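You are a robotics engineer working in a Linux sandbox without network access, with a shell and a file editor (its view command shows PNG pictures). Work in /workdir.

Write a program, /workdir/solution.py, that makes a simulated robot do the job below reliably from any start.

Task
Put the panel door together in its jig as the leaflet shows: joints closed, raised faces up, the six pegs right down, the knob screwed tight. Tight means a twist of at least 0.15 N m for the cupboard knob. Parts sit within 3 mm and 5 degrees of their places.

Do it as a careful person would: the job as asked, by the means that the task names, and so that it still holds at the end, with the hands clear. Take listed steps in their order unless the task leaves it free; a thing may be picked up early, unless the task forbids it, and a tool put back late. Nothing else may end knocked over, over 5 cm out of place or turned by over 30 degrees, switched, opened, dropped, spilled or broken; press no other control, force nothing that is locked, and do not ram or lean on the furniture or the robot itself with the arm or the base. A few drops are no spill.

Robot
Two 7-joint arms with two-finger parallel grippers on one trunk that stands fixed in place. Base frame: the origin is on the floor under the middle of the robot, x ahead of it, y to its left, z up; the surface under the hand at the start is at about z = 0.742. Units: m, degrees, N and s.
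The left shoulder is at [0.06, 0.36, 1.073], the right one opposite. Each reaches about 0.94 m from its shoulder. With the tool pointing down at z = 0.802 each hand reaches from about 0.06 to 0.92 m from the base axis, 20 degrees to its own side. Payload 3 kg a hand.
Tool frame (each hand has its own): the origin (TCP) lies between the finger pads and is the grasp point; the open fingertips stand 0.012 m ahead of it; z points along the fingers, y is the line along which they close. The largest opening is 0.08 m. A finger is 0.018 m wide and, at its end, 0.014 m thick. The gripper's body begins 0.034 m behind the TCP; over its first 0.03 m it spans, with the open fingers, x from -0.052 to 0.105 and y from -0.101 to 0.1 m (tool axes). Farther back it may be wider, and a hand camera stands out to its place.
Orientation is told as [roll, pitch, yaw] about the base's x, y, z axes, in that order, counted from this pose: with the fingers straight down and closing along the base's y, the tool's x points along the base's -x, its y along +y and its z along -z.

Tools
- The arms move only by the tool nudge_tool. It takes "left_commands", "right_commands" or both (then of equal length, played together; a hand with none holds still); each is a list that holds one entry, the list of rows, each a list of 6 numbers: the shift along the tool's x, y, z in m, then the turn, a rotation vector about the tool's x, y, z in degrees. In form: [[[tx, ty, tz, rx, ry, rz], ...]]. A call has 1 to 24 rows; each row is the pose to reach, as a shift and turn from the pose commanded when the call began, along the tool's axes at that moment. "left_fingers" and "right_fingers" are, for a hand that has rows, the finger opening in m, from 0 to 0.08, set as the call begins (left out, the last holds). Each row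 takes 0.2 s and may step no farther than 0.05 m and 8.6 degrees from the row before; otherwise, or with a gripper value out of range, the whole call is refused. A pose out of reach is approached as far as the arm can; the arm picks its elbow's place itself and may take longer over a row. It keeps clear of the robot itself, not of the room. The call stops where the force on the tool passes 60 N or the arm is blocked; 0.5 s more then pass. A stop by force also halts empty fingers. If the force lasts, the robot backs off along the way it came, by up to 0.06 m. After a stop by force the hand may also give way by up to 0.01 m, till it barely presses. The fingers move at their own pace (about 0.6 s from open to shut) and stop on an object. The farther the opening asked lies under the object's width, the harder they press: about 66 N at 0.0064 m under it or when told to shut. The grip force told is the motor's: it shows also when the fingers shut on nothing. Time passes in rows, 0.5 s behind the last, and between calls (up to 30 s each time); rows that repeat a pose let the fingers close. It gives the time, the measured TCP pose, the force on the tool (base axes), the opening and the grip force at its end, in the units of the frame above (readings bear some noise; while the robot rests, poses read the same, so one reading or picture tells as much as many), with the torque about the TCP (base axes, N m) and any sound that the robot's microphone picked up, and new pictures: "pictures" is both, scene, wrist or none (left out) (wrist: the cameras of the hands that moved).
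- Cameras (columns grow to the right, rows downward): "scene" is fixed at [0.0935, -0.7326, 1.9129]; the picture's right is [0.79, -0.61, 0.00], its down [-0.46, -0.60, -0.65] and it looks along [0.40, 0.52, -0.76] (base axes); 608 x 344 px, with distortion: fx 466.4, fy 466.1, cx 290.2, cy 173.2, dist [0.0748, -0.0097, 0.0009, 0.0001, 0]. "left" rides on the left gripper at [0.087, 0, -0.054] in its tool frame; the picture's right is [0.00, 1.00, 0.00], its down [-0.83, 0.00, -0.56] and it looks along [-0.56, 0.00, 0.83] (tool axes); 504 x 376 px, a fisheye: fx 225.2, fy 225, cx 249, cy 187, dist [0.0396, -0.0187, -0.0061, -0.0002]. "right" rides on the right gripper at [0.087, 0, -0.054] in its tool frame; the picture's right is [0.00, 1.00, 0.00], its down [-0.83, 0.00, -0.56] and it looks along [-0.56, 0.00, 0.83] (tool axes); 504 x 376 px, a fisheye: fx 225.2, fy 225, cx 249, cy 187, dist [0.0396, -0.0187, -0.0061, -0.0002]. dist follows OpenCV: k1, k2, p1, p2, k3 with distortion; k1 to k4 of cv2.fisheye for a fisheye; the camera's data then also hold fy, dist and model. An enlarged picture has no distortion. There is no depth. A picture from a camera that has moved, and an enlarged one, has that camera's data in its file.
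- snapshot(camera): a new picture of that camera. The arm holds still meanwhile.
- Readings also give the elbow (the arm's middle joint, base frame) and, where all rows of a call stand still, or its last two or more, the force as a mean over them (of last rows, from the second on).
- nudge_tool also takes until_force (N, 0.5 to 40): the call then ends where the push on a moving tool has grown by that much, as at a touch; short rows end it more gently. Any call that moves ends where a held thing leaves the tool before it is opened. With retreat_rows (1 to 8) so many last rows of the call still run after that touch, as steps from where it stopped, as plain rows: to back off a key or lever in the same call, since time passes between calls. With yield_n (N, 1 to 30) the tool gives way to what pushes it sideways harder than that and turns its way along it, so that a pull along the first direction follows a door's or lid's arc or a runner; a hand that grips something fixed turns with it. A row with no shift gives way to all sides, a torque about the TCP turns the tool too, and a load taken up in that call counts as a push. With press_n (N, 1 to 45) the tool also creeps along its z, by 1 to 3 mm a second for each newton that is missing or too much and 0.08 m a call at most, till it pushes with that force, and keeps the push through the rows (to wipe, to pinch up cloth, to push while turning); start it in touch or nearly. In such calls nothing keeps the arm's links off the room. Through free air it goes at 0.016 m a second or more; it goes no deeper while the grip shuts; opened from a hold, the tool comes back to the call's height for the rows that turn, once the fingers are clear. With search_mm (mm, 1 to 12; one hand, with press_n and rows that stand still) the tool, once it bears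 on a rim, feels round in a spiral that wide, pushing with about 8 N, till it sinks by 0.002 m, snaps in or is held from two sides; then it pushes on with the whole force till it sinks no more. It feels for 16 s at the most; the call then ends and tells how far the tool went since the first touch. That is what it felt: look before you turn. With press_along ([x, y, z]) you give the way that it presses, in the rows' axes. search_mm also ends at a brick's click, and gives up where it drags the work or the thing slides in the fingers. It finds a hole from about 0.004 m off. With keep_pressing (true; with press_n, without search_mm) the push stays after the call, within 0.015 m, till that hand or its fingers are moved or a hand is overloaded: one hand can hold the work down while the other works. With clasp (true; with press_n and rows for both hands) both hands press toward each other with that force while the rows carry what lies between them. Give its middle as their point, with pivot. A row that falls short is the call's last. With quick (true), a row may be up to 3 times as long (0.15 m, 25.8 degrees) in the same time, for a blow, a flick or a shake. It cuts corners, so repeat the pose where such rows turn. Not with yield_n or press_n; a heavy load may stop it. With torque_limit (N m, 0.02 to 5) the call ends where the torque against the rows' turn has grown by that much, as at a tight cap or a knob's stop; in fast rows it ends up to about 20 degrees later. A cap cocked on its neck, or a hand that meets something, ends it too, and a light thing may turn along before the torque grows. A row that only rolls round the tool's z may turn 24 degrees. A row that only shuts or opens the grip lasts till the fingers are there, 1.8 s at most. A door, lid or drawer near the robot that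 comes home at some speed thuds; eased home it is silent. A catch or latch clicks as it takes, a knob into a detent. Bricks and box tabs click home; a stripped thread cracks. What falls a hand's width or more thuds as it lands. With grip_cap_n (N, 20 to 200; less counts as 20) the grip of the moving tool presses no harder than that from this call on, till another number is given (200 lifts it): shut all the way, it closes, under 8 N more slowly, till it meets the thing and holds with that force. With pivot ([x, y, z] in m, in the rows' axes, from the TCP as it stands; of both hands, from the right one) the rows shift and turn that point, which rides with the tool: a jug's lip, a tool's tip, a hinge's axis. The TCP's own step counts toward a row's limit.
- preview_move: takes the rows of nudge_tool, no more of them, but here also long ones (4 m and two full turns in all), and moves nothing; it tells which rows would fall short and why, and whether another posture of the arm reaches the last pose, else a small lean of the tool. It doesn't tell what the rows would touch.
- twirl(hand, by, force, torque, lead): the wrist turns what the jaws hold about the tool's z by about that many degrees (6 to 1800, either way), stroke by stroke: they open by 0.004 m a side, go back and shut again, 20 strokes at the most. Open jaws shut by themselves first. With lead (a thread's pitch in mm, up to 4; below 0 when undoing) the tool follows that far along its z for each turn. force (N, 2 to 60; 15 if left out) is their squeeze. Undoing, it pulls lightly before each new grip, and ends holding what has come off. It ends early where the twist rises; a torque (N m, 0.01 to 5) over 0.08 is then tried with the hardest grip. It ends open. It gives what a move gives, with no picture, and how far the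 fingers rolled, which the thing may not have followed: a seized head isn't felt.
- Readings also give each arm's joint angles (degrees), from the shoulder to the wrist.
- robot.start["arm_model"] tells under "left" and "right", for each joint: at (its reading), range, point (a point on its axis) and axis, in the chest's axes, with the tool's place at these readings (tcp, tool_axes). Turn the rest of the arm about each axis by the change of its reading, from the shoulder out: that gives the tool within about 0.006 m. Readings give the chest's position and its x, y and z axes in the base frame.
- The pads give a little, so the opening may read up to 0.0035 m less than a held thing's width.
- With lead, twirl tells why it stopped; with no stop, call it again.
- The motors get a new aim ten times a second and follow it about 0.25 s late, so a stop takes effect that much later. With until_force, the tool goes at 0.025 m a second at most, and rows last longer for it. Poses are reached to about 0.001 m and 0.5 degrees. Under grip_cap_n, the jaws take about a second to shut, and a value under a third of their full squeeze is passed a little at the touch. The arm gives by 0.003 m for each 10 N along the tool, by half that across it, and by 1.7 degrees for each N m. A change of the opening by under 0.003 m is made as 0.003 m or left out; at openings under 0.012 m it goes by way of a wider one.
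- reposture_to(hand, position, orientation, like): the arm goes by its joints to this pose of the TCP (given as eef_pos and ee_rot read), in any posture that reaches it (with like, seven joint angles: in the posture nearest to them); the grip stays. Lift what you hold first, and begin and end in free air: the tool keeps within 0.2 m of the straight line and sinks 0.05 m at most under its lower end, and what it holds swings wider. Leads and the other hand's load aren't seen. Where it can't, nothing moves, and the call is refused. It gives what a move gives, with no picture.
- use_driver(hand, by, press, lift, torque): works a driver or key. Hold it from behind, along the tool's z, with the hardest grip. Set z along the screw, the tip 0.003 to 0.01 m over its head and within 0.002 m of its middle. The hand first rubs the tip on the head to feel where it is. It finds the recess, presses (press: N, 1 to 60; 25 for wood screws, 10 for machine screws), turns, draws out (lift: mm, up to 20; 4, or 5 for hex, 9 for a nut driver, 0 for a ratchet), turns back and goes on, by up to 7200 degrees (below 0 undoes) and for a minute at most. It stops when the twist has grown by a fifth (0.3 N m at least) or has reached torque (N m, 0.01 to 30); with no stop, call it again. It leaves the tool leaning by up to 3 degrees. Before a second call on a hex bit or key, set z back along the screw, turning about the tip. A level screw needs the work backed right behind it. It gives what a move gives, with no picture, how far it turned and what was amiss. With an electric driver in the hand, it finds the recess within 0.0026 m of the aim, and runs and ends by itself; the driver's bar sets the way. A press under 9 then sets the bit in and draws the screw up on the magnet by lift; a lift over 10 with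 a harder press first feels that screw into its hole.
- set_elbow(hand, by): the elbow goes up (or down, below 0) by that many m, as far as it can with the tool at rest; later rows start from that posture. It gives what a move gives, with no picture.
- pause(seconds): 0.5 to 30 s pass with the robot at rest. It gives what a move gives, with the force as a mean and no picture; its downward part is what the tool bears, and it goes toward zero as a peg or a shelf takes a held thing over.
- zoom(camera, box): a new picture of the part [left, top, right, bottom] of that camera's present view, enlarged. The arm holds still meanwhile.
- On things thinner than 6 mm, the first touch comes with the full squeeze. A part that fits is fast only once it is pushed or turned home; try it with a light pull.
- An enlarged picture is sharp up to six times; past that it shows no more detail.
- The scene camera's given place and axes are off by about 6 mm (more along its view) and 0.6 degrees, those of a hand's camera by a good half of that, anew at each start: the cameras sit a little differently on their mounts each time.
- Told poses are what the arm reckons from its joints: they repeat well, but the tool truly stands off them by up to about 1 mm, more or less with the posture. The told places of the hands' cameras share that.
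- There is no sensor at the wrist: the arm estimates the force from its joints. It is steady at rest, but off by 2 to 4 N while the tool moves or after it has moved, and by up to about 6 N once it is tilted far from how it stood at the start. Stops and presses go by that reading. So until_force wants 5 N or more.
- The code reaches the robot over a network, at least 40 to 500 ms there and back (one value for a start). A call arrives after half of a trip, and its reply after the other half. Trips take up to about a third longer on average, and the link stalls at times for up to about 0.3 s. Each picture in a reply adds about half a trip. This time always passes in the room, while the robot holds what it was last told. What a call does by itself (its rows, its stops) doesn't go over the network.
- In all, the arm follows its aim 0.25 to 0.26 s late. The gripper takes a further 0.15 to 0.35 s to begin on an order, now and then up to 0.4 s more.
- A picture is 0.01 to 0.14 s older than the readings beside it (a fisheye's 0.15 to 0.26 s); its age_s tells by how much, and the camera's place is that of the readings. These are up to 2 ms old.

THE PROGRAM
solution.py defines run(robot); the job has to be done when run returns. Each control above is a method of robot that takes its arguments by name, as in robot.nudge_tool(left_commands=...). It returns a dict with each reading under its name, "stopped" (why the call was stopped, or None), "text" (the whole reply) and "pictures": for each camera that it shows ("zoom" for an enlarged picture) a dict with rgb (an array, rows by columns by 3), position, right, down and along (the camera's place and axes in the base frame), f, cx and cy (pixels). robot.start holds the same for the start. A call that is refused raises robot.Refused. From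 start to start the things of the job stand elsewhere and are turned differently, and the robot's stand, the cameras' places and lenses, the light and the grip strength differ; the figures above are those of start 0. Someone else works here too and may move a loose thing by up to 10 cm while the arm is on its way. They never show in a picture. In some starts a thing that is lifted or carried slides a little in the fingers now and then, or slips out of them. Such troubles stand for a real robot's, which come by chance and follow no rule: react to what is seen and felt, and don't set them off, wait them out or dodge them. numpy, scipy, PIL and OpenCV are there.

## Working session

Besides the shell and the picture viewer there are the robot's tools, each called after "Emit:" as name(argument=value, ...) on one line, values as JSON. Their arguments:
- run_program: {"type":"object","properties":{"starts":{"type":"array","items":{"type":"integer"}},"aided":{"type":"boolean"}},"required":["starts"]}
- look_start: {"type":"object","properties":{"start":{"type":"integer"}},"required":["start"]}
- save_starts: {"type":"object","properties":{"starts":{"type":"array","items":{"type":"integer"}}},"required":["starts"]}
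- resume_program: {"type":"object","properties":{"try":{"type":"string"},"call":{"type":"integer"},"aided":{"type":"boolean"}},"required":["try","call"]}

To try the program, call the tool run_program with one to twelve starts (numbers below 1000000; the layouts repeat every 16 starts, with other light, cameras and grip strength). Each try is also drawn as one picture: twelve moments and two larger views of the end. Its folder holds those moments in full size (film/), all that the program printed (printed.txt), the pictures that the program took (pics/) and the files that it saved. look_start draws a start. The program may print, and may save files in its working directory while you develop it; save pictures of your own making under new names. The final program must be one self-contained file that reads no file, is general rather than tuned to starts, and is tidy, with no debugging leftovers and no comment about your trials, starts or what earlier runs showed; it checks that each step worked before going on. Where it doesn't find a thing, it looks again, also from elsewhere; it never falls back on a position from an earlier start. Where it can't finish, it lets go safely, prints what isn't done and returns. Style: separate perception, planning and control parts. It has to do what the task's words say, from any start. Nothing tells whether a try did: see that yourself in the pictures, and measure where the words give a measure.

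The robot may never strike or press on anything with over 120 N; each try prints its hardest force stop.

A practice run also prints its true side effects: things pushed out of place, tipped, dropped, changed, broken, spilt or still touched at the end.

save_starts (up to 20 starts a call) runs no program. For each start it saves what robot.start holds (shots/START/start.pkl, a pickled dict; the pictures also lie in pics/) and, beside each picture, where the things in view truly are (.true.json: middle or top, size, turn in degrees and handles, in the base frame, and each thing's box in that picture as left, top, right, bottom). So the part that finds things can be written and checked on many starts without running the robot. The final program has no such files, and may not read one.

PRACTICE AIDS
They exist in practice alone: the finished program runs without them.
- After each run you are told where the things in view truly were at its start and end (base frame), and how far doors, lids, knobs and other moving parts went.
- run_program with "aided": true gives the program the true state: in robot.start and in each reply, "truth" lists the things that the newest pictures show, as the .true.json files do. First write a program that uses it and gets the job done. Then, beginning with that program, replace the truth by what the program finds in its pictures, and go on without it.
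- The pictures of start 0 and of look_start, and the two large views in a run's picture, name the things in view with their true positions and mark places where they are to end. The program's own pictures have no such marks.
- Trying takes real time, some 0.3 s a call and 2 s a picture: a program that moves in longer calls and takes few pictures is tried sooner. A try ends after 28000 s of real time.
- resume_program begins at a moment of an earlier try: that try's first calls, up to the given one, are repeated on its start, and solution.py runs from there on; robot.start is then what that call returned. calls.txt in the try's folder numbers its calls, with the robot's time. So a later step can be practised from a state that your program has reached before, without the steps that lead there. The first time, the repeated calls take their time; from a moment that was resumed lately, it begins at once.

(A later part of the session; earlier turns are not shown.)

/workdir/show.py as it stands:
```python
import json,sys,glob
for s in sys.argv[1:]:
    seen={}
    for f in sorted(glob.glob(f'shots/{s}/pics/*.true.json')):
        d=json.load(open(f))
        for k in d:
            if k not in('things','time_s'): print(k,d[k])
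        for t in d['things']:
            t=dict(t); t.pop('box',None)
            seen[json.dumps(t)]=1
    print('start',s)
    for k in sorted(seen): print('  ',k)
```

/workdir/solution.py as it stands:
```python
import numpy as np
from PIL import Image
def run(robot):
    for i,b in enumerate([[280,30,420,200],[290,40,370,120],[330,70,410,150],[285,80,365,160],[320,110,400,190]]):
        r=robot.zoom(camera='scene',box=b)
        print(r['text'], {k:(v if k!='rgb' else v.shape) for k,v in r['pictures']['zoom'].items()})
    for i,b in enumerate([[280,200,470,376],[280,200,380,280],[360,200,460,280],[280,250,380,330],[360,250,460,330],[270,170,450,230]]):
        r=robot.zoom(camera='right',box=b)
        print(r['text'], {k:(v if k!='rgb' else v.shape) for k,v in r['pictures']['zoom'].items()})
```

View /workdir/runs/002_start1/film.png

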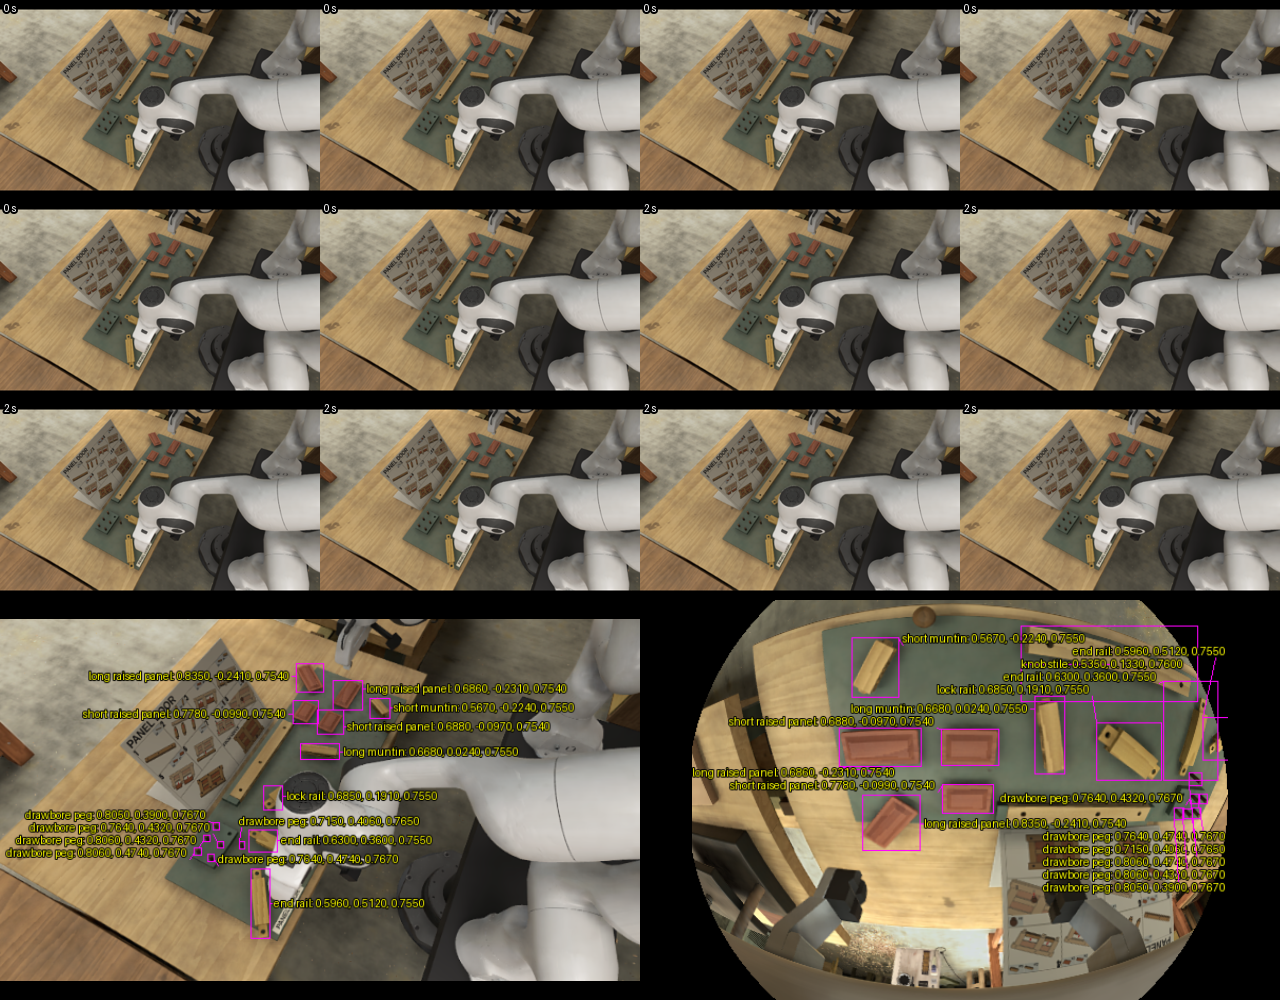

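```bash
cd /workdir; cat > base0.py <<'E'
import numpy as np, json
from scipy.spatial.transform import Rotation as Rot
R0=np.diag([-1.,1,-1])
def rot(r,p,y): return Rot.from_euler('xyz',[r,p,y],degrees=True).as_matrix()@R0
class Rb:
    def __init__(s,robot):
        s.r=robot; s.last=robot.start
    def pose(s,h):
        return np.array(s.last[h+'_eef_pos']),rot(*s.last[h+'_ee_rot'])
    def go(s,h,p,R,fingers=None,step=0.04,**kw):
        while True:
            p0,Q=s.pose(h)
            d=Q.T@(np.array(p)-p0); w=Rot.from_matrix(Q.T@R).as_rotvec(degrees=True)
            n=int(max(1,np.ceil(np.linalg.norm(d)/step),np.ceil(np.linalg.norm(w)/8)))
            rows=[[*map(float,d*(i+1)/n),*map(float,w*(i+1)/n)] for i in range(min(n,24))]
            a={h+'_commands':[rows]}
            if fingers is not None: a[h+'_fingers']=fingers
            s.last=s.r.nudge_tool(**a,**kw)
            if n<=24 or s.last['stopped']: return s.last
E
cat base0.py > solution.py; cat >> solution.py <<'E'
def run(robot):
    b=Rb(robot)
    print(robot.start['truth'])
    r=b.go('right',[0.66,0.125,1.02],rot(0,-30,0)); print(r['text'])
    r=robot.snapshot(camera='right'); print(r.keys(), r['text'])
    for bx in ([150,90,350,280],[150,100,250,200],[240,100,340,200],[150,170,250,270],[240,170,340,270]):
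        r=robot.zoom(camera='right',box=bx); print(r['text'])
    r=b.go('right',[0.76,0.125,0.86],rot(0,0,0)); print(r['text'])
    r=robot.snapshot(camera='right')
    for bx in ([50,130,200,280],[175,130,325,280],[300,130,450,280]):
        r=robot.zoom(camera='right',box=bx); print(r['text'])
    print(r['truth'])
E
```

```text
(no output)
```

Emit:
run_program(starts=[1], aided=true)

```text
start 1: the program ran to its end; ended at 5 s after 12 calls; force stops 0; side effects: none; picture: runs/004_start1/film.png
truly, at the start (base frame, m): knob stile middle [0.535, 0.133, 0.76], turned -91.0 degrees; end rail middle [0.596, 0.512, 0.755], turned 36.0 degrees; lock rail middle [0.685, 0.191, 0.755], turned -23.0 degrees; end rail middle [0.63, 0.36, 0.755], turned 89.0 degrees; short raised panel middle [0.778, -0.099, 0.754], turned -91.0 degrees; short raised panel middle [0.688, -0.097, 0.754], turned -91.0 degrees; short muntin middle [0.567, -0.224, 0.755], turned 146.0 degrees; long raised panel middle [0.835, -0.241, 0.754], turned 139.0 degrees; long raised panel middle [0.686, -0.231, 0.754], turned -91.0 degrees; long muntin middle [0.668, 0.024, 0.755], turned 17.0 degrees; drawbore peg middle [0.764, 0.474, 0.767], turned -91.0 degrees; drawbore peg middle [0.764, 0.432, 0.767], turned -91.0 degrees; drawbore peg middle [0.715, 0.406, 0.765], turned -20.0 degrees; drawbore peg middle [0.806, 0.474, 0.767], turned -91.0 degrees; drawbore peg middle [0.806, 0.432, 0.767], turned -91.0 degrees; drawbore peg middle [0.805, 0.39, 0.767], turned -91.0 degrees
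truly, at the end (base frame, m): knob stile middle [0.535, 0.133, 0.76], turned -91.0 degrees; end rail middle [0.596, 0.512, 0.755], turned 36.0 degrees; lock rail middle [0.685, 0.191, 0.755], turned -23.0 degrees; end rail middle [0.63, 0.36, 0.755], turned 89.0 degrees; short raised panel middle [0.778, -0.099, 0.754], turned -91.0 degrees; short raised panel middle [0.688, -0.097, 0.754], turned -91.0 degrees; short muntin middle [0.567, -0.224, 0.755], turned 146.0 degrees; long raised panel middle [0.835, -0.241, 0.754], turned 139.0 degrees; long raised panel middle [0.686, -0.231, 0.754], turned -91.0 degrees; long muntin middle [0.668, 0.024, 0.755], turned 17.0 degrees; drawbore peg middle [0.764, 0.474, 0.767], turned -91.0 degrees; drawbore peg middle [0.764, 0.432, 0.767], turned -91.0 degrees; drawbore peg middle [0.715, 0.406, 0.765], turned -20.0 degrees; drawbore peg middle [0.806, 0.474, 0.767], turned -91.0 degrees; drawbore peg middle [0.806, 0.432, 0.767], turned -91.0 degrees; drawbore peg middle [0.805, 0.39, 0.767], turned -91.0 degrees
-0.0001, -0.0002], [0.0001, 1.0, 0.0], [0.0002, 0.0, 1.0]]
2.09 times; it has an f, cx and cy of its own
3.07 times; it has an f, cx and cy of its own
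2.05 times; it has an f, cx and cy of its own
[{'name': 'knob stile', 'centre': [0.535, 0.133, 0.76], 'size': [0.316, 0.036, 0.03], 'yaw': -91.0, 'tilt': 0, 'foot_top_z': [0.745, 0.775]}, {'name': 'end rail', 'centre': [0.596, 0.512, 0.755], 'size': [0.036, 0.172, 0.02], 'yaw': 36.0, 'tilt': 0, 'foot_top_z': [0.745, 0.765]}, {'name': 'lock rail', 'centre': [0.685, 0.191, 0.755], 'size': [0.044, 0.172, 0.02], 'yaw': -23.0, 'tilt': 0, 'foot_top_z': [0.745, 0.765]}, {'name': 'end rail', 'centre': [0.63, 0.36, 0.755], 'size': [0.036, 0.172, 0.02], 'yaw': 89.0, 'tilt': 0, 'foot_top_z': [0.745, 0.765]}, {'name': 'short raised panel', 'centre': [0.778, -0.099, 0.754], 'size': [0.081, 0.055, 0.018], 'yaw': -91.0, 'tilt': 0, 'foot_top_z': [0.745, 0.763]}, {'name': 'short raised panel', 'centre': [0.688, -0.097, 0.754], 'size': [0.081, 0.055, 0.018], 'yaw': -91.0, 'tilt': 0, 'foot_top_z': [0.745, 0.763]}, {'name': 'short muntin', 'centre': [0.567, -0.224, 0.755], 'size': [0.081, 0.028, 0.02], 'yaw': 146.0, 'tilt': 0, 'foot_top_z': [0.745, 0.765]}, {'name': 'long raised panel', 'centre': [0.835, -0.241, 0.754], 'size': [0.121, 0.055, 0.018], 'yaw': 139.0, 'tilt': 0, 'foot_top_z': [0.745, 0.763]}, {'name': 'long raised panel', 'centre': [0.686, -0.231, 0.754], 'size': [0.121, 0.055, 0.018], 'yaw': -91.0, 'tilt': 0, 'foot_top_z': [0.745, 0.763]}, {'name': 'long muntin', 'centre': [0.668, 0.024, 0.755], 'size': [0.121, 0.028, 0.02], 'yaw': 17.0, 'tilt': 0, 'foot_top_z': [0.745, 0.765]}, {'name': 'drawbore peg', 'centre': [0.764, 0.474, 0.767], 'size': [0.01, 0.01, 0.04], 'yaw': -91.0, 'tilt': 0, 'foot_top_z': [0.747, 0.787]}, {'name': 'drawbore peg', 'centre': [0.764, 0.432, 0.767], 'size': [0.01, 0.01, 0.04], 'yaw': -91.0, 'tilt': 0, 'foot_top_z': [0.747, 0.787]}, {'name': 'drawbore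 peg', 'centre': [0.715, 0.406, 0.765], 'size': [0.01, 0.01, 0.04], 'yaw': -20.0, 'tilt': 0, 'foot_top_z': [0.745, 0.785]}, {'name': 'drawbore peg', 'centre': [0.806, 0.474, 0.767], 'size': [0.01, 0.01, 0.04], 'yaw': -91.0, 'tilt': 0, 'foot_top_z': [0.747, 0.787]}, {'name': 'drawbore peg', 'centre': [0.806, 0.432, 0.767], 'size': [0.01, 0.01, 0.04], 'yaw': -91.0, 'tilt': 0, 'foot_top_z': [0.747, 0.787]}, {'name': 'drawbore peg', 'centre': [0.805, 0.39, 0.767], 'size': [0.01, 0.01, 0.04], 'yaw': -91.0, 'tilt': 0, 'foot_top_z': [0.747, 0.787]}]
```

```bash
cd /workdir; ls runs/004_start1/pics; cut -c1-300 runs/004_start1/printed.txt | head -70; cat > mont.py <<'E'
import sys
from PIL import Image
# mont.py out cols [rot] files...
out=sys.argv[1]; cols=int(sys.argv[2]); fs=sys.argv[3:]
rot=0; sc=1
while fs[0].startswith('-'):
    if fs[0]=='-r': rot=180
    else: sc=float(fs[0][2:])
    fs=fs[1:]
ims=[Image.open(f).convert('RGB').rotate(rot) for f in fs]
if sc!=1: ims=[i.resize((int(i.width*sc),int(i.height*sc)),Image.LANCZOS) for i in ims]
w=max(i.width for i in ims);h=max(i.height for i in ims)
W=Image.new('RGB',(w*cols,h*((len(ims)+cols-1)//cols)))
for k,i in enumerate(ims): W.paste(i,(w*(k%cols),h*(k//cols)))
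W.save(out)
E
python3 mont.py pics/m1.png 3 -r runs/004_start1/pics/00[1-6]*.png;python3 mont.py pics/m2.png 2 -r -s1.4 runs/004_start1/pics/00[7-9]*.png runs/004_start1/pics/01*.png
```

```text
000_left.json
000_left.png
000_right.json
000_right.png
000_scene.json
000_scene.png
002_right.json
002_right.png
003_zoom.json
003_zoom.png
004_zoom.json
004_zoom.png
005_zoom.json
005_zoom.png
006_zoom.json
006_zoom.png
007_zoom.json
007_zoom.png
009_right.json
009_right.png
010_zoom.json
010_zoom.png
011_zoom.json
011_zoom.png
012_zoom.json
012_zoom.png
[{'name': 'knob stile', 'centre': [0.535, 0.133, 0.76], 'size': [0.316, 0.036, 0.03], 'yaw': -91.0, 'tilt': 0, 'foot_top_z': [0.745, 0.775]}, {'name': 'end rail', 'centre': [0.596, 0.512, 0.755], 'size': [0.036, 0.172, 0.02], 'yaw': 36.0, 'tilt': 0, 'foot_top_z': [0.745, 0.765]}, {'name': 'lock rail
time_s: 2.0
left_eef_pos: [0.4999, 0.4493, 1.006]
left_ee_rot: [0.0, 0.0, 0.0]
left_wrist_force: [-0.4, 0.7, -1.5]
left_torque: [-0.13, -0.1, -0.05]
left_gripper_width: 0.0799
left_finger_force: 0.0
left_joint angles: [-12.9, -11.9, 1.4, 142.4, 0.4, 49.6, -11.8]
left_elbow: [0.0751, 0.3612, 1.3989]
right_eef_pos: [0.6596, 0.1255, 1.0207]
right_ee_rot: [0.2, -30.1, -0.3]
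right_wrist_force: [-1.4, 0.0, 3.1]
right_torque: [-0.17, -0.07, 0.24]
right_gripper_width: 0.0799
right_finger_force: 0.1
right_joint angles: [41.9, 32.5, -0.3, 86.9, -30.2, 41.2, 61.5]
right_elbow: [0.239, -0.2, 1.2951]
right joints allow a turn about the tool's z of: [100.0, -280.0]
chest position: [-0.0001, -0.0004, 1.0731]
chest axes: [[1.0, 0.0, 0.0001], [0.0, 1.0, 0.0002], [-0.0001, -0.0002, 1.0]]
dict_keys(['stopped', 'text', 'taken', 'truth', 'pictures']) taken
2.22 times; it has an f, cx and cy of its own
4.52 times; it has an f, cx and cy of its own
4.58 times; it has an f, cx and cy of its own
4.54 times; it has an f, cx and cy of its own
4.61 times; it has an f, cx and cy of its own
time_s: 4.4
left_eef_pos: [0.5002, 0.4494, 1.0059]
left_ee_rot: [0.0, 0.0, 0.0]
left_wrist_force: [-0.6, 0.6, 0.1]
left_torque: [-0.08, -0.17, -0.01]
left_gripper_width: 0.0799
left_finger_force: 0.0
left_joint angles: [-12.9, -12.0, 1.4, 142.4, 0.4, 49.6, -11.7]
left_elbow: [0.0751, 0.3612, 1.3989]
right_eef_pos: [0.733, 0.1229, 0.9006]
right_ee_rot: [0.1, -7.8, 0.1]
right_wrist_force: [-0.9, -1.6, 0.4]
right_torque: [-0.07, -0.27, 0.1]
right_gripper_width: 0.0799
right_finger_force: 0.1
right_joint angles: [34.0, 70.3, 7.8, 32.9, -12.6, 70.9, 39.6]
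right_elbow: [0.323, -0.1689, 1.1031]
right hand out of reach, approached as far as the arm can: row 4 (row 4: the arm is stretched; short by 0.012 m and 2.0 degrees)
right joints allow a turn about the tool's z of: [80.0, -250.0]
chest position: [0.0002, -0.0001, 1.0731]
chest axes: [[1.0, -0.0001, -0.0002], [0.0001, 1.0, 0.0], [0.0002, 0.0, 1.0]]
2.09 times; it has an f, cx and cy of its own
3.07 times; it has an f, cx and cy of its own
2.05 times; it has an f, cx and cy of its own
[{'name': 'knob stile', 'centre': [0.535, 0.133, 0.76], 'size': [0.316, 0.036, 0.03], 'yaw': -91.0, 'tilt': 0, 'foot_top_z': [0.745, 0.775]}, {'name': 'end rail', 'centre': [0.596, 0.512, 0.755], 'size': [0.036, 0.172, 0.02], 'yaw': 36.0, 'tilt': 0, 'foot_top_z': [0.745, 0.765]}, {'name': 'lock rail
```

View /workdir/pics/m1.png

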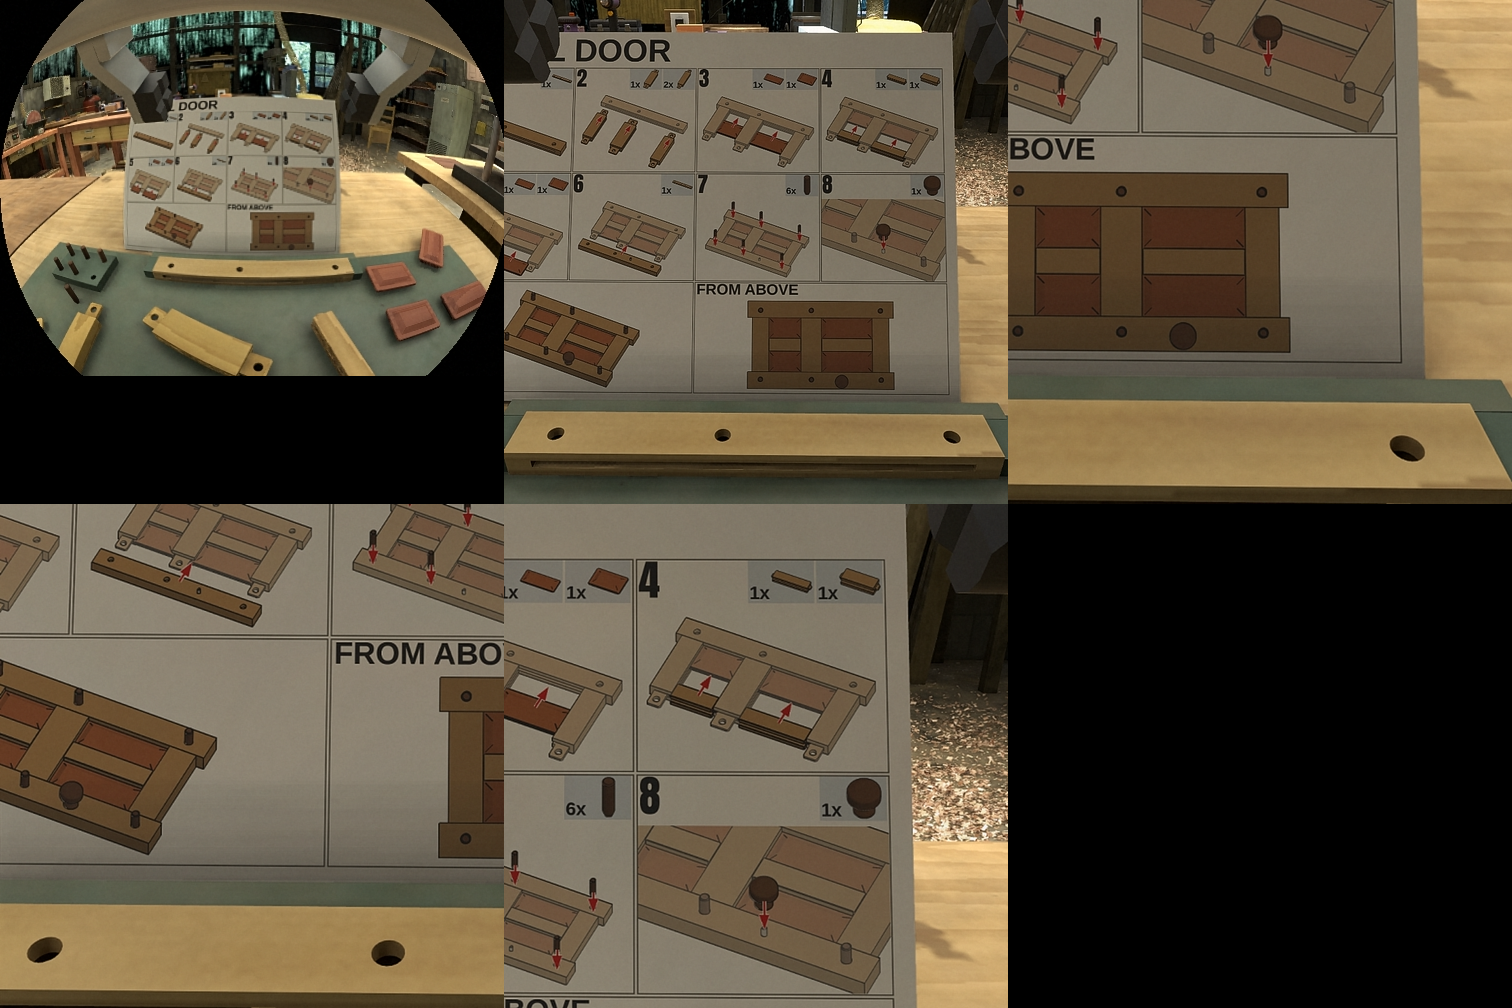

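View /workdir/pics/m2.png

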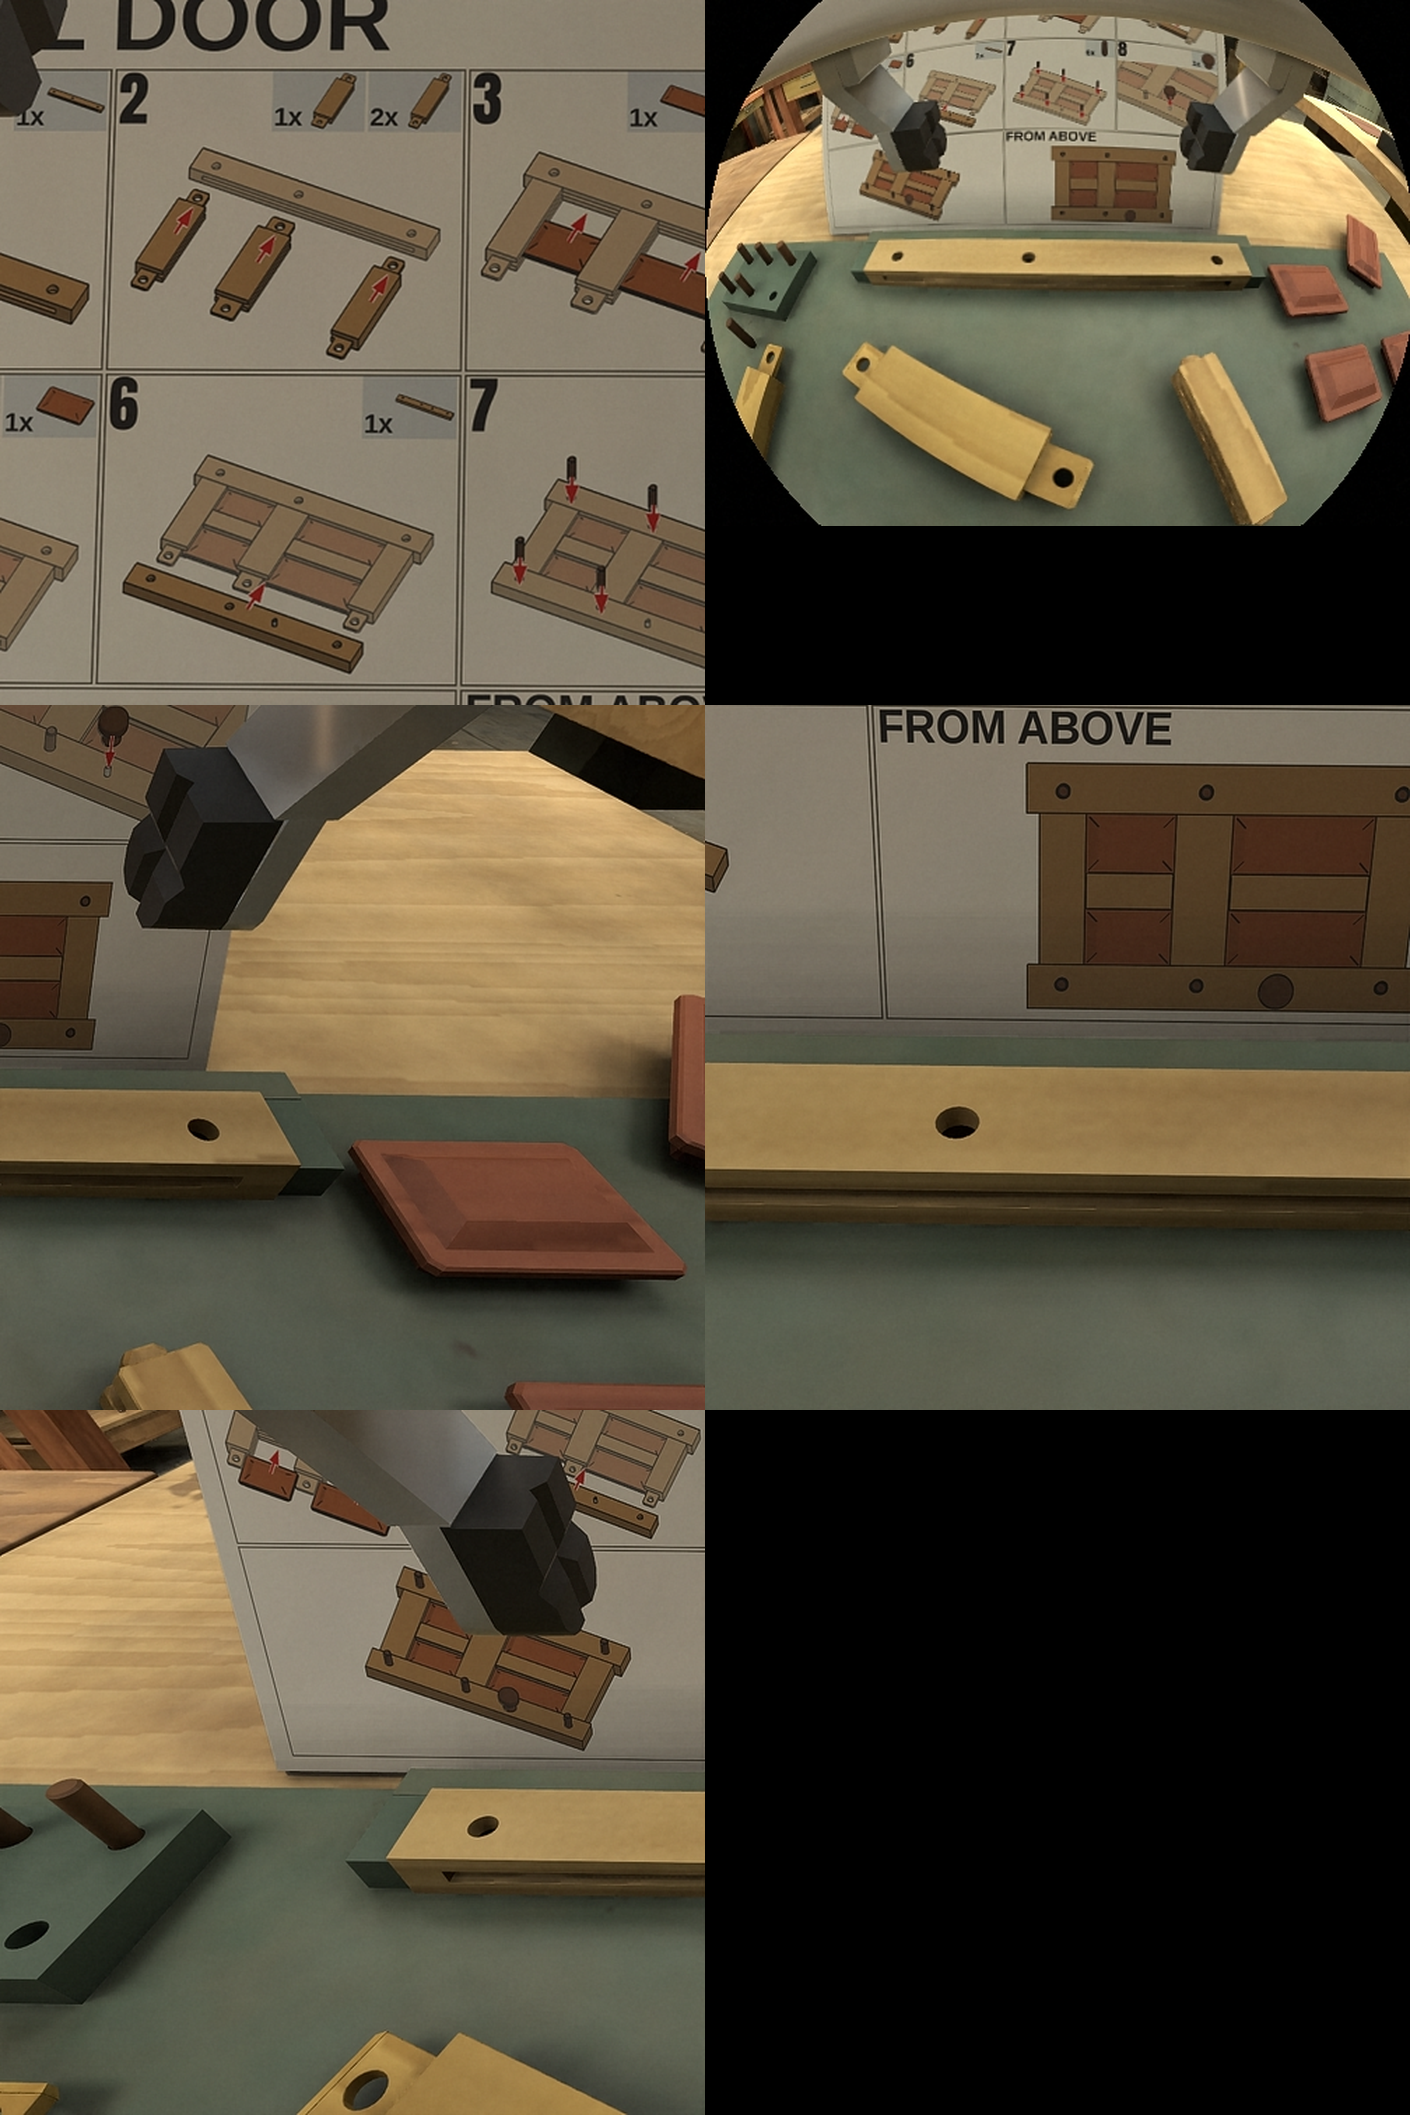

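Emit:
save_starts(starts=[16,17,18,19,20,21,22,23,24,25,26,27,28,29,30,31,45,1613,500006,999999])

```text
shots/16: start.pkl, pics/000_scene.true.json, pics/000_right.true.json, pics/000_left.true.json
shots/17: start.pkl, pics/000_scene.true.json, pics/000_right.true.json, pics/000_left.true.json
shots/18: start.pkl, pics/000_scene.true.json, pics/000_right.true.json, pics/000_left.true.json
shots/19: start.pkl, pics/000_scene.true.json, pics/000_right.true.json, pics/000_left.true.json
shots/20: start.pkl, pics/000_scene.true.json, pics/000_right.true.json, pics/000_left.true.json
shots/21: start.pkl, pics/000_scene.true.json, pics/000_right.true.json, pics/000_left.true.json
shots/22: start.pkl, pics/000_scene.true.json, pics/000_right.true.json, pics/000_left.true.json
shots/23: start.pkl, pics/000_scene.true.json, pics/000_right.true.json, pics/000_left.true.json
shots/24: start.pkl, pics/000_scene.true.json, pics/000_right.true.json, pics/000_left.true.json
shots/25: start.pkl, pics/000_scene.true.json, pics/000_right.true.json, pics/000_left.true.json
shots/26: start.pkl, pics/000_scene.true.json, pics/000_right.true.json, pics/000_left.true.json
shots/27: start.pkl, pics/000_scene.true.json, pics/000_right.true.json, pics/000_left.true.json
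shots/28: start.pkl, pics/000_scene.true.json, pics/000_right.true.json, pics/000_left.true.json
shots/29: start.pkl, pics/000_scene.true.json, pics/000_right.true.json, pics/000_left.true.json
shots/30: start.pkl, pics/000_scene.true.json, pics/000_right.true.json, pics/000_left.true.json
shots/31: start.pkl, pics/000_scene.true.json, pics/000_right.true.json, pics/000_left.true.json
shots/45: start.pkl, pics/000_scene.true.json, pics/000_right.true.json, pics/000_left.true.json
shots/1613: start.pkl, pics/000_scene.true.json, pics/000_right.true.json, pics/000_left.true.json
shots/500006: start.pkl, pics/000_scene.true.json, pics/000_right.true.json, pics/000_left.true.json
shots/999999: start.pkl, pics/000_scene.true.json, pics/000_right.true.json, pics/000_left.true.json
```

```bash
cd /workdir; python3 show.py 16 17 18 19 20 21 22 23 24 25 26 27 28 29 30 31 45 1613 500006 999999| grep -v '"tilt": 0,'; python3 show.py 13 29 45 | cut -c1-130 | sed 's/"size": [^]]*],//'
```

```text
start 16
start 17
start 18
   {"name": "end rail", "centre": [0.527, 0.658, 0.763], "size": [0.036, 0.172, 0.02], "yaw": 58.0, "tilt": 12, "foot_top_z": [0.739, 0.787]}
start 19
start 20
   {"name": "long raised panel", "centre": [0.605, -0.27, 0.76], "size": [0.121, 0.055, 0.018], "yaw": -68.0, "tilt": 10, "foot_top_z": [0.74, 0.78]}
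start 21
start 22
   {"name": "drawbore peg", "centre": [0.602, 0.595, 0.736], "size": [0.01, 0.01, 0.04], "yaw": -141.0, "tilt": 90, "foot_top_z": [0.729, 0.743]}
start 23
start 24
start 25
   {"name": "long muntin", "centre": [0.447, -0.464, 0.762], "size": [0.121, 0.028, 0.02], "yaw": -132.0, "tilt": 14, "foot_top_z": [0.74, 0.785]}
start 26
start 27
start 28
   {"name": "end rail", "centre": [0.705, 0.536, 0.76], "size": [0.036, 0.172, 0.02], "yaw": -80.0, "tilt": 18, "foot_top_z": [0.74, 0.781]}
   {"name": "long raised panel", "centre": [0.771, -0.371, 0.759], "size": [0.121, 0.055, 0.018], "yaw": -170.0, "tilt": 16, "foot_top_z": [0.739, 0.779]}
start 29
   {"name": "end rail", "centre": [0.773, 0.519, 0.765], "size": [0.036, 0.172, 0.02], "yaw": 91.0, "tilt": 90, "foot_top_z": [0.747, 0.783]}
start 30
start 31
   {"name": "long raised panel", "centre": [0.841, -0.267, 0.759], "size": [0.121, 0.055, 0.018], "yaw": 127.0, "tilt": 15, "foot_top_z": [0.736, 0.781]}
start 45
   {"name": "end rail", "centre": [0.773, 0.512, 0.765], "size": [0.036, 0.172, 0.02], "yaw": -90.0, "tilt": 90, "foot_top_z": [0.747, 0.783]}
start 1613
   {"name": "end rail", "centre": [0.774, 0.514, 0.765], "size": [0.036, 0.172, 0.02], "yaw": 91.0, "tilt": 90, "foot_top_z": [0.747, 0.783]}
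start 500006
start 999999
   {"name": "drawbore peg", "centre": [0.833, 0.421, 0.743], "size": [0.01, 0.01, 0.04], "yaw": 93.0, "tilt": 90, "foot_top_z": [0.736, 0.75]}
   {"name": "long raised panel", "centre": [0.841, -0.267, 0.759], "size": [0.121, 0.055, 0.018], "yaw": 127.0, "tilt": 15, "foot_top_z": [0.736, 0.781]}
start 13
   {"name": "drawbore peg", "centre": [0.717, 0.353, 0.781],  "yaw": -93.0, "tilt": 0, "foot_top_z": [0
   {"name": "drawbore peg", "centre": [0.719, 0.395, 0.781],  "yaw": -93.0, "tilt": 0, "foot_top_z": [0
   {"name": "drawbore peg", "centre": [0.734, 0.275, 0.779],  "yaw": -69.0, "tilt": 0, "foot_top_z": [0
   {"name": "drawbore peg", "centre": [0.757, 0.309, 0.781],  "yaw": -93.0, "tilt": 0, "foot_top_z": [0
   {"name": "drawbore peg", "centre": [0.759, 0.35, 0.781],  "yaw": -93.0, "tilt": 0, "foot_top_z": [0.
   {"name": "drawbore peg", "centre": [0.766, 0.438, 0.779],  "yaw": 38.0, "tilt": 0, "foot_top_z": [0.
   {"name": "end rail", "centre": [0.665, -0.028, 0.769],  "yaw": 11.0, "tilt": 0, "foot_top_z": [0.7
   {"name": "end rail", "centre": [0.773, 0.515, 0.765],  "yaw": -90.0, "tilt": 90, "foot_top_z": [0.
   {"name": "knob stile", "centre": [0.478, 0.061, 0.774],  "yaw": -93.0, "tilt": 0, "foot_top_z": [0
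   {"name": "lock rail", "centre": [0.589, 0.395, 0.769],  "yaw": 180.0, "tilt": 0, "foot_top_z": [0.
   {"name": "long muntin", "centre": [0.502, -0.316, 0.769],  "yaw": 78.0, "tilt": 0, "foot_top_z": [
   {"name": "long raised panel", "centre": [0.607, -0.358, 0.768],  "yaw": 69.0, "tilt": 0, "foot_to
   {"name": "long raised panel", "centre": [0.757, -0.316, 0.768],  "yaw": 130.0, "tilt": 0, "foot_t
   {"name": "short muntin", "centre": [0.549, 0.031, 0.769],  "yaw": 66.0, "tilt": 0, "foot_top_z": [
   {"name": "short raised panel", "centre": [0.623, -0.174, 0.768],  "yaw": -93.0, "tilt": 0, "foot_
   {"name": "short raised panel", "centre": [0.713, -0.179, 0.768],  "yaw": -93.0, "tilt": 0, "foot_
start 29
   {"name": "drawbore peg", "centre": [0.717, 0.353, 0.781],  "yaw": -93.0, "tilt": 0, "foot_top_z": [0
   {"name": "drawbore peg", "centre": [0.719, 0.395, 0.781],  "yaw": -93.0, "tilt": 0, "foot_top_z": [0
   {"name": "drawbore peg", "centre": [0.734, 0.275, 0.779],  "yaw": -69.0, "tilt": 0, "foot_top_z": [0
   {"name": "drawbore peg", "centre": [0.757, 0.309, 0.781],  "yaw": -93.0, "tilt": 0, "foot_top_z": [0
   {"name": "drawbore peg", "centre": [0.759, 0.35, 0.781],  "yaw": -93.0, "tilt": 0, "foot_top_z": [0.
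   {"name": "drawbore peg", "centre": [0.766, 0.438, 0.779],  "yaw": 38.0, "tilt": 0, "foot_top_z": [0.
   {"name": "end rail", "centre": [0.665, -0.028, 0.769],  "yaw": 11.0, "tilt": 0, "foot_top_z": [0.7
   {"name": "end rail", "centre": [0.773, 0.519, 0.765],  "yaw": 91.0, "tilt": 90, "foot_top_z": [0.7
   {"name": "knob stile", "centre": [0.478, 0.061, 0.774],  "yaw": -93.0, "tilt": 0, "foot_top_z": [0
   {"name": "lock rail", "centre": [0.589, 0.395, 0.769],  "yaw": 180.0, "tilt": 0, "foot_top_z": [0.
   {"name": "long muntin", "centre": [0.502, -0.316, 0.769],  "yaw": 78.0, "tilt": 0, "foot_top_z": [
   {"name": "long raised panel", "centre": [0.607, -0.358, 0.768],  "yaw": 69.0, "tilt": 0, "foot_to
   {"name": "long raised panel", "centre": [0.757, -0.316, 0.768],  "yaw": 130.0, "tilt": 0, "foot_t
   {"name": "short muntin", "centre": [0.549, 0.031, 0.769],  "yaw": 66.0, "tilt": 0, "foot_top_z": [
   {"name": "short raised panel", "centre": [0.623, -0.174, 0.768],  "yaw": -93.0, "tilt": 0, "foot_
   {"name": "short raised panel", "centre": [0.713, -0.179, 0.768],  "yaw": -93.0, "tilt": 0, "foot_
start 45
   {"name": "drawbore peg", "centre": [0.717, 0.353, 0.781],  "yaw": -93.0, "tilt": 0, "foot_top_z": [0
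   {"name": "drawbore peg", "centre": [0.719, 0.395, 0.781],  "yaw": -93.0, "tilt": 0, "foot_top_z": [0
   {"name": "drawbore peg", "centre": [0.734, 0.275, 0.779],  "yaw": -69.0, "tilt": 0, "foot_top_z": [0
   {"name": "drawbore peg", "centre": [0.757, 0.309, 0.781],  "yaw": -93.0, "tilt": 0, "foot_top_z": [0
   {"name": "drawbore peg", "centre": [0.759, 0.35, 0.781],  "yaw": -93.0, "tilt": 0, "foot_top_z": [0.
   {"name": "drawbore peg", "centre": [0.766, 0.438, 0.779],  "yaw": 38.0, "tilt": 0, "foot_top_z": [0.
   {"name": "end rail", "centre": [0.665, -0.028, 0.769],  "yaw": 11.0, "tilt": 0, "foot_top_z": [0.7
   {"name": "end rail", "centre": [0.773, 0.512, 0.765],  "yaw": -90.0, "tilt": 90, "foot_top_z": [0.
   {"name": "knob stile", "centre": [0.478, 0.061, 0.774],  "yaw": -93.0, "tilt": 0, "foot_top_z": [0
   {"name": "lock rail", "centre": [0.589, 0.395, 0.769],  "yaw": 180.0, "tilt": 0, "foot_top_z": [0.
   {"name": "long muntin", "centre": [0.502, -0.316, 0.769],  "yaw": 78.0, "tilt": 0, "foot_top_z": [
   {"name": "long raised panel", "centre": [0.607, -0.358, 0.768],  "yaw": 69.0, "tilt": 0, "foot_to
   {"name": "long raised panel", "centre": [0.757, -0.316, 0.768],  "yaw": 130.0, "tilt": 0, "foot_t
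   {"name": "short muntin", "centre": [0.549, 0.031, 0.769],  "yaw": 66.0, "tilt": 0, "foot_top_z": [
   {"name": "short raised panel", "centre": [0.623, -0.174, 0.768],  "yaw": -93.0, "tilt": 0, "foot_
   {"name": "short raised panel", "centre": [0.713, -0.179, 0.768],  "yaw": -93.0, "tilt": 0, "foot_
```

```bash
cd /workdir; cat > camlib.py <<'E'
import numpy as np, cv2, json
from PIL import Image
def load(path):
    d=json.load(open(path.replace('.png','.json')))
    d['rgb']=np.array(Image.open(path).convert('RGB'))
    return d
def Rc(p): return np.array([p['right'],p['down'],p['along']],float)
def project(p,X):
    X=np.asarray(X,float)
    c=(X-np.array(p['position']))@Rc(p).T
    x,y,z=c[...,0],c[...,1],c[...,2]
    m=p.get('model'); fy=p.get('fy',p['f'])
    if m=='fisheye':
        r=np.hypot(x,y)+1e-12; th=np.arctan2(r,z); k=p['dist']; t2=th*th
        td=th*(1+t2*(k[0]+t2*(k[1]+t2*(k[2]+t2*k[3]))))
        td=np.where(th<1.25,td,50)
        u,v=x/r*td,y/r*td
    else:
        z=np.where(z>1e-6,z,1e-6)
        u,v=x/z,y/z
        if m=='radial':
            k1,k2,p1,p2,k3=p['dist']; r2=np.minimum(u*u+v*v,2); s=1+r2*(k1+r2*(k2+r2*k3))
            u,v=u*s+2*p1*u*v+p2*(r2+2*u*u),v*s+p1*(r2+2*v*v)+2*p2*u*v
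    return np.stack([p['f']*u+p['cx'],fy*v+p['cy']],-1)
def ortho(p,z,x0,x1,y0,y1,res):
    xs=np.arange(x1,x0,-res); ys=np.arange(y1,y0,-res)
    X,Y=np.meshgrid(xs,ys,indexing='ij')
    uv=project(p,np.stack([X,Y,np.full_like(X,z)],-1)).astype(np.float32)
    return cv2.remap(p['rgb'],uv[...,0],uv[...,1],cv2.INTER_CUBIC)
E
cat > t1.py <<'E'
from camlib import *
import glob
for grp in (0,1):
  rows=[]
  for s in range(grp*8,grp*8+8):
    th={}
    for f in glob.glob(f'shots/{s}/pics/*.true.json'):
        for t in json.load(open(f))['things']: th[str(t['centre'])]=t
    z=np.median([t['foot_top_z'][0] for t in th.values()])
    ims=[ortho(load(f'shots/{s}/pics/000_{c}.png'),z+0.01,0.3,1.0,-0.6,0.85,0.0022) for c in('left','right','scene')]
    m=ims[0].copy(); k=int((0.85-0.2)/0.0022); m[:,k:]=ims[1][:,k:]
    for im in (m,):
      for sy in (.36,-.36):
        cv2.circle(im,(int((0.85-sy)/0.0022),int((1.0-0.06)/0.0022)),int(0.806/0.0022),(255,0,255),1)
      cv2.putText(im,f'{s} z={z:.3f} n={len(th)}',(5,20),0,0.6,(255,255,0),2)
    rows.append(m)
  Image.fromarray(np.vstack([np.hstack(rows[i:i+2]) for i in range(0,8,2)])).save(f'pics/maps{grp}.png')
E
python3 t1.py
```

```text
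(no output)
```

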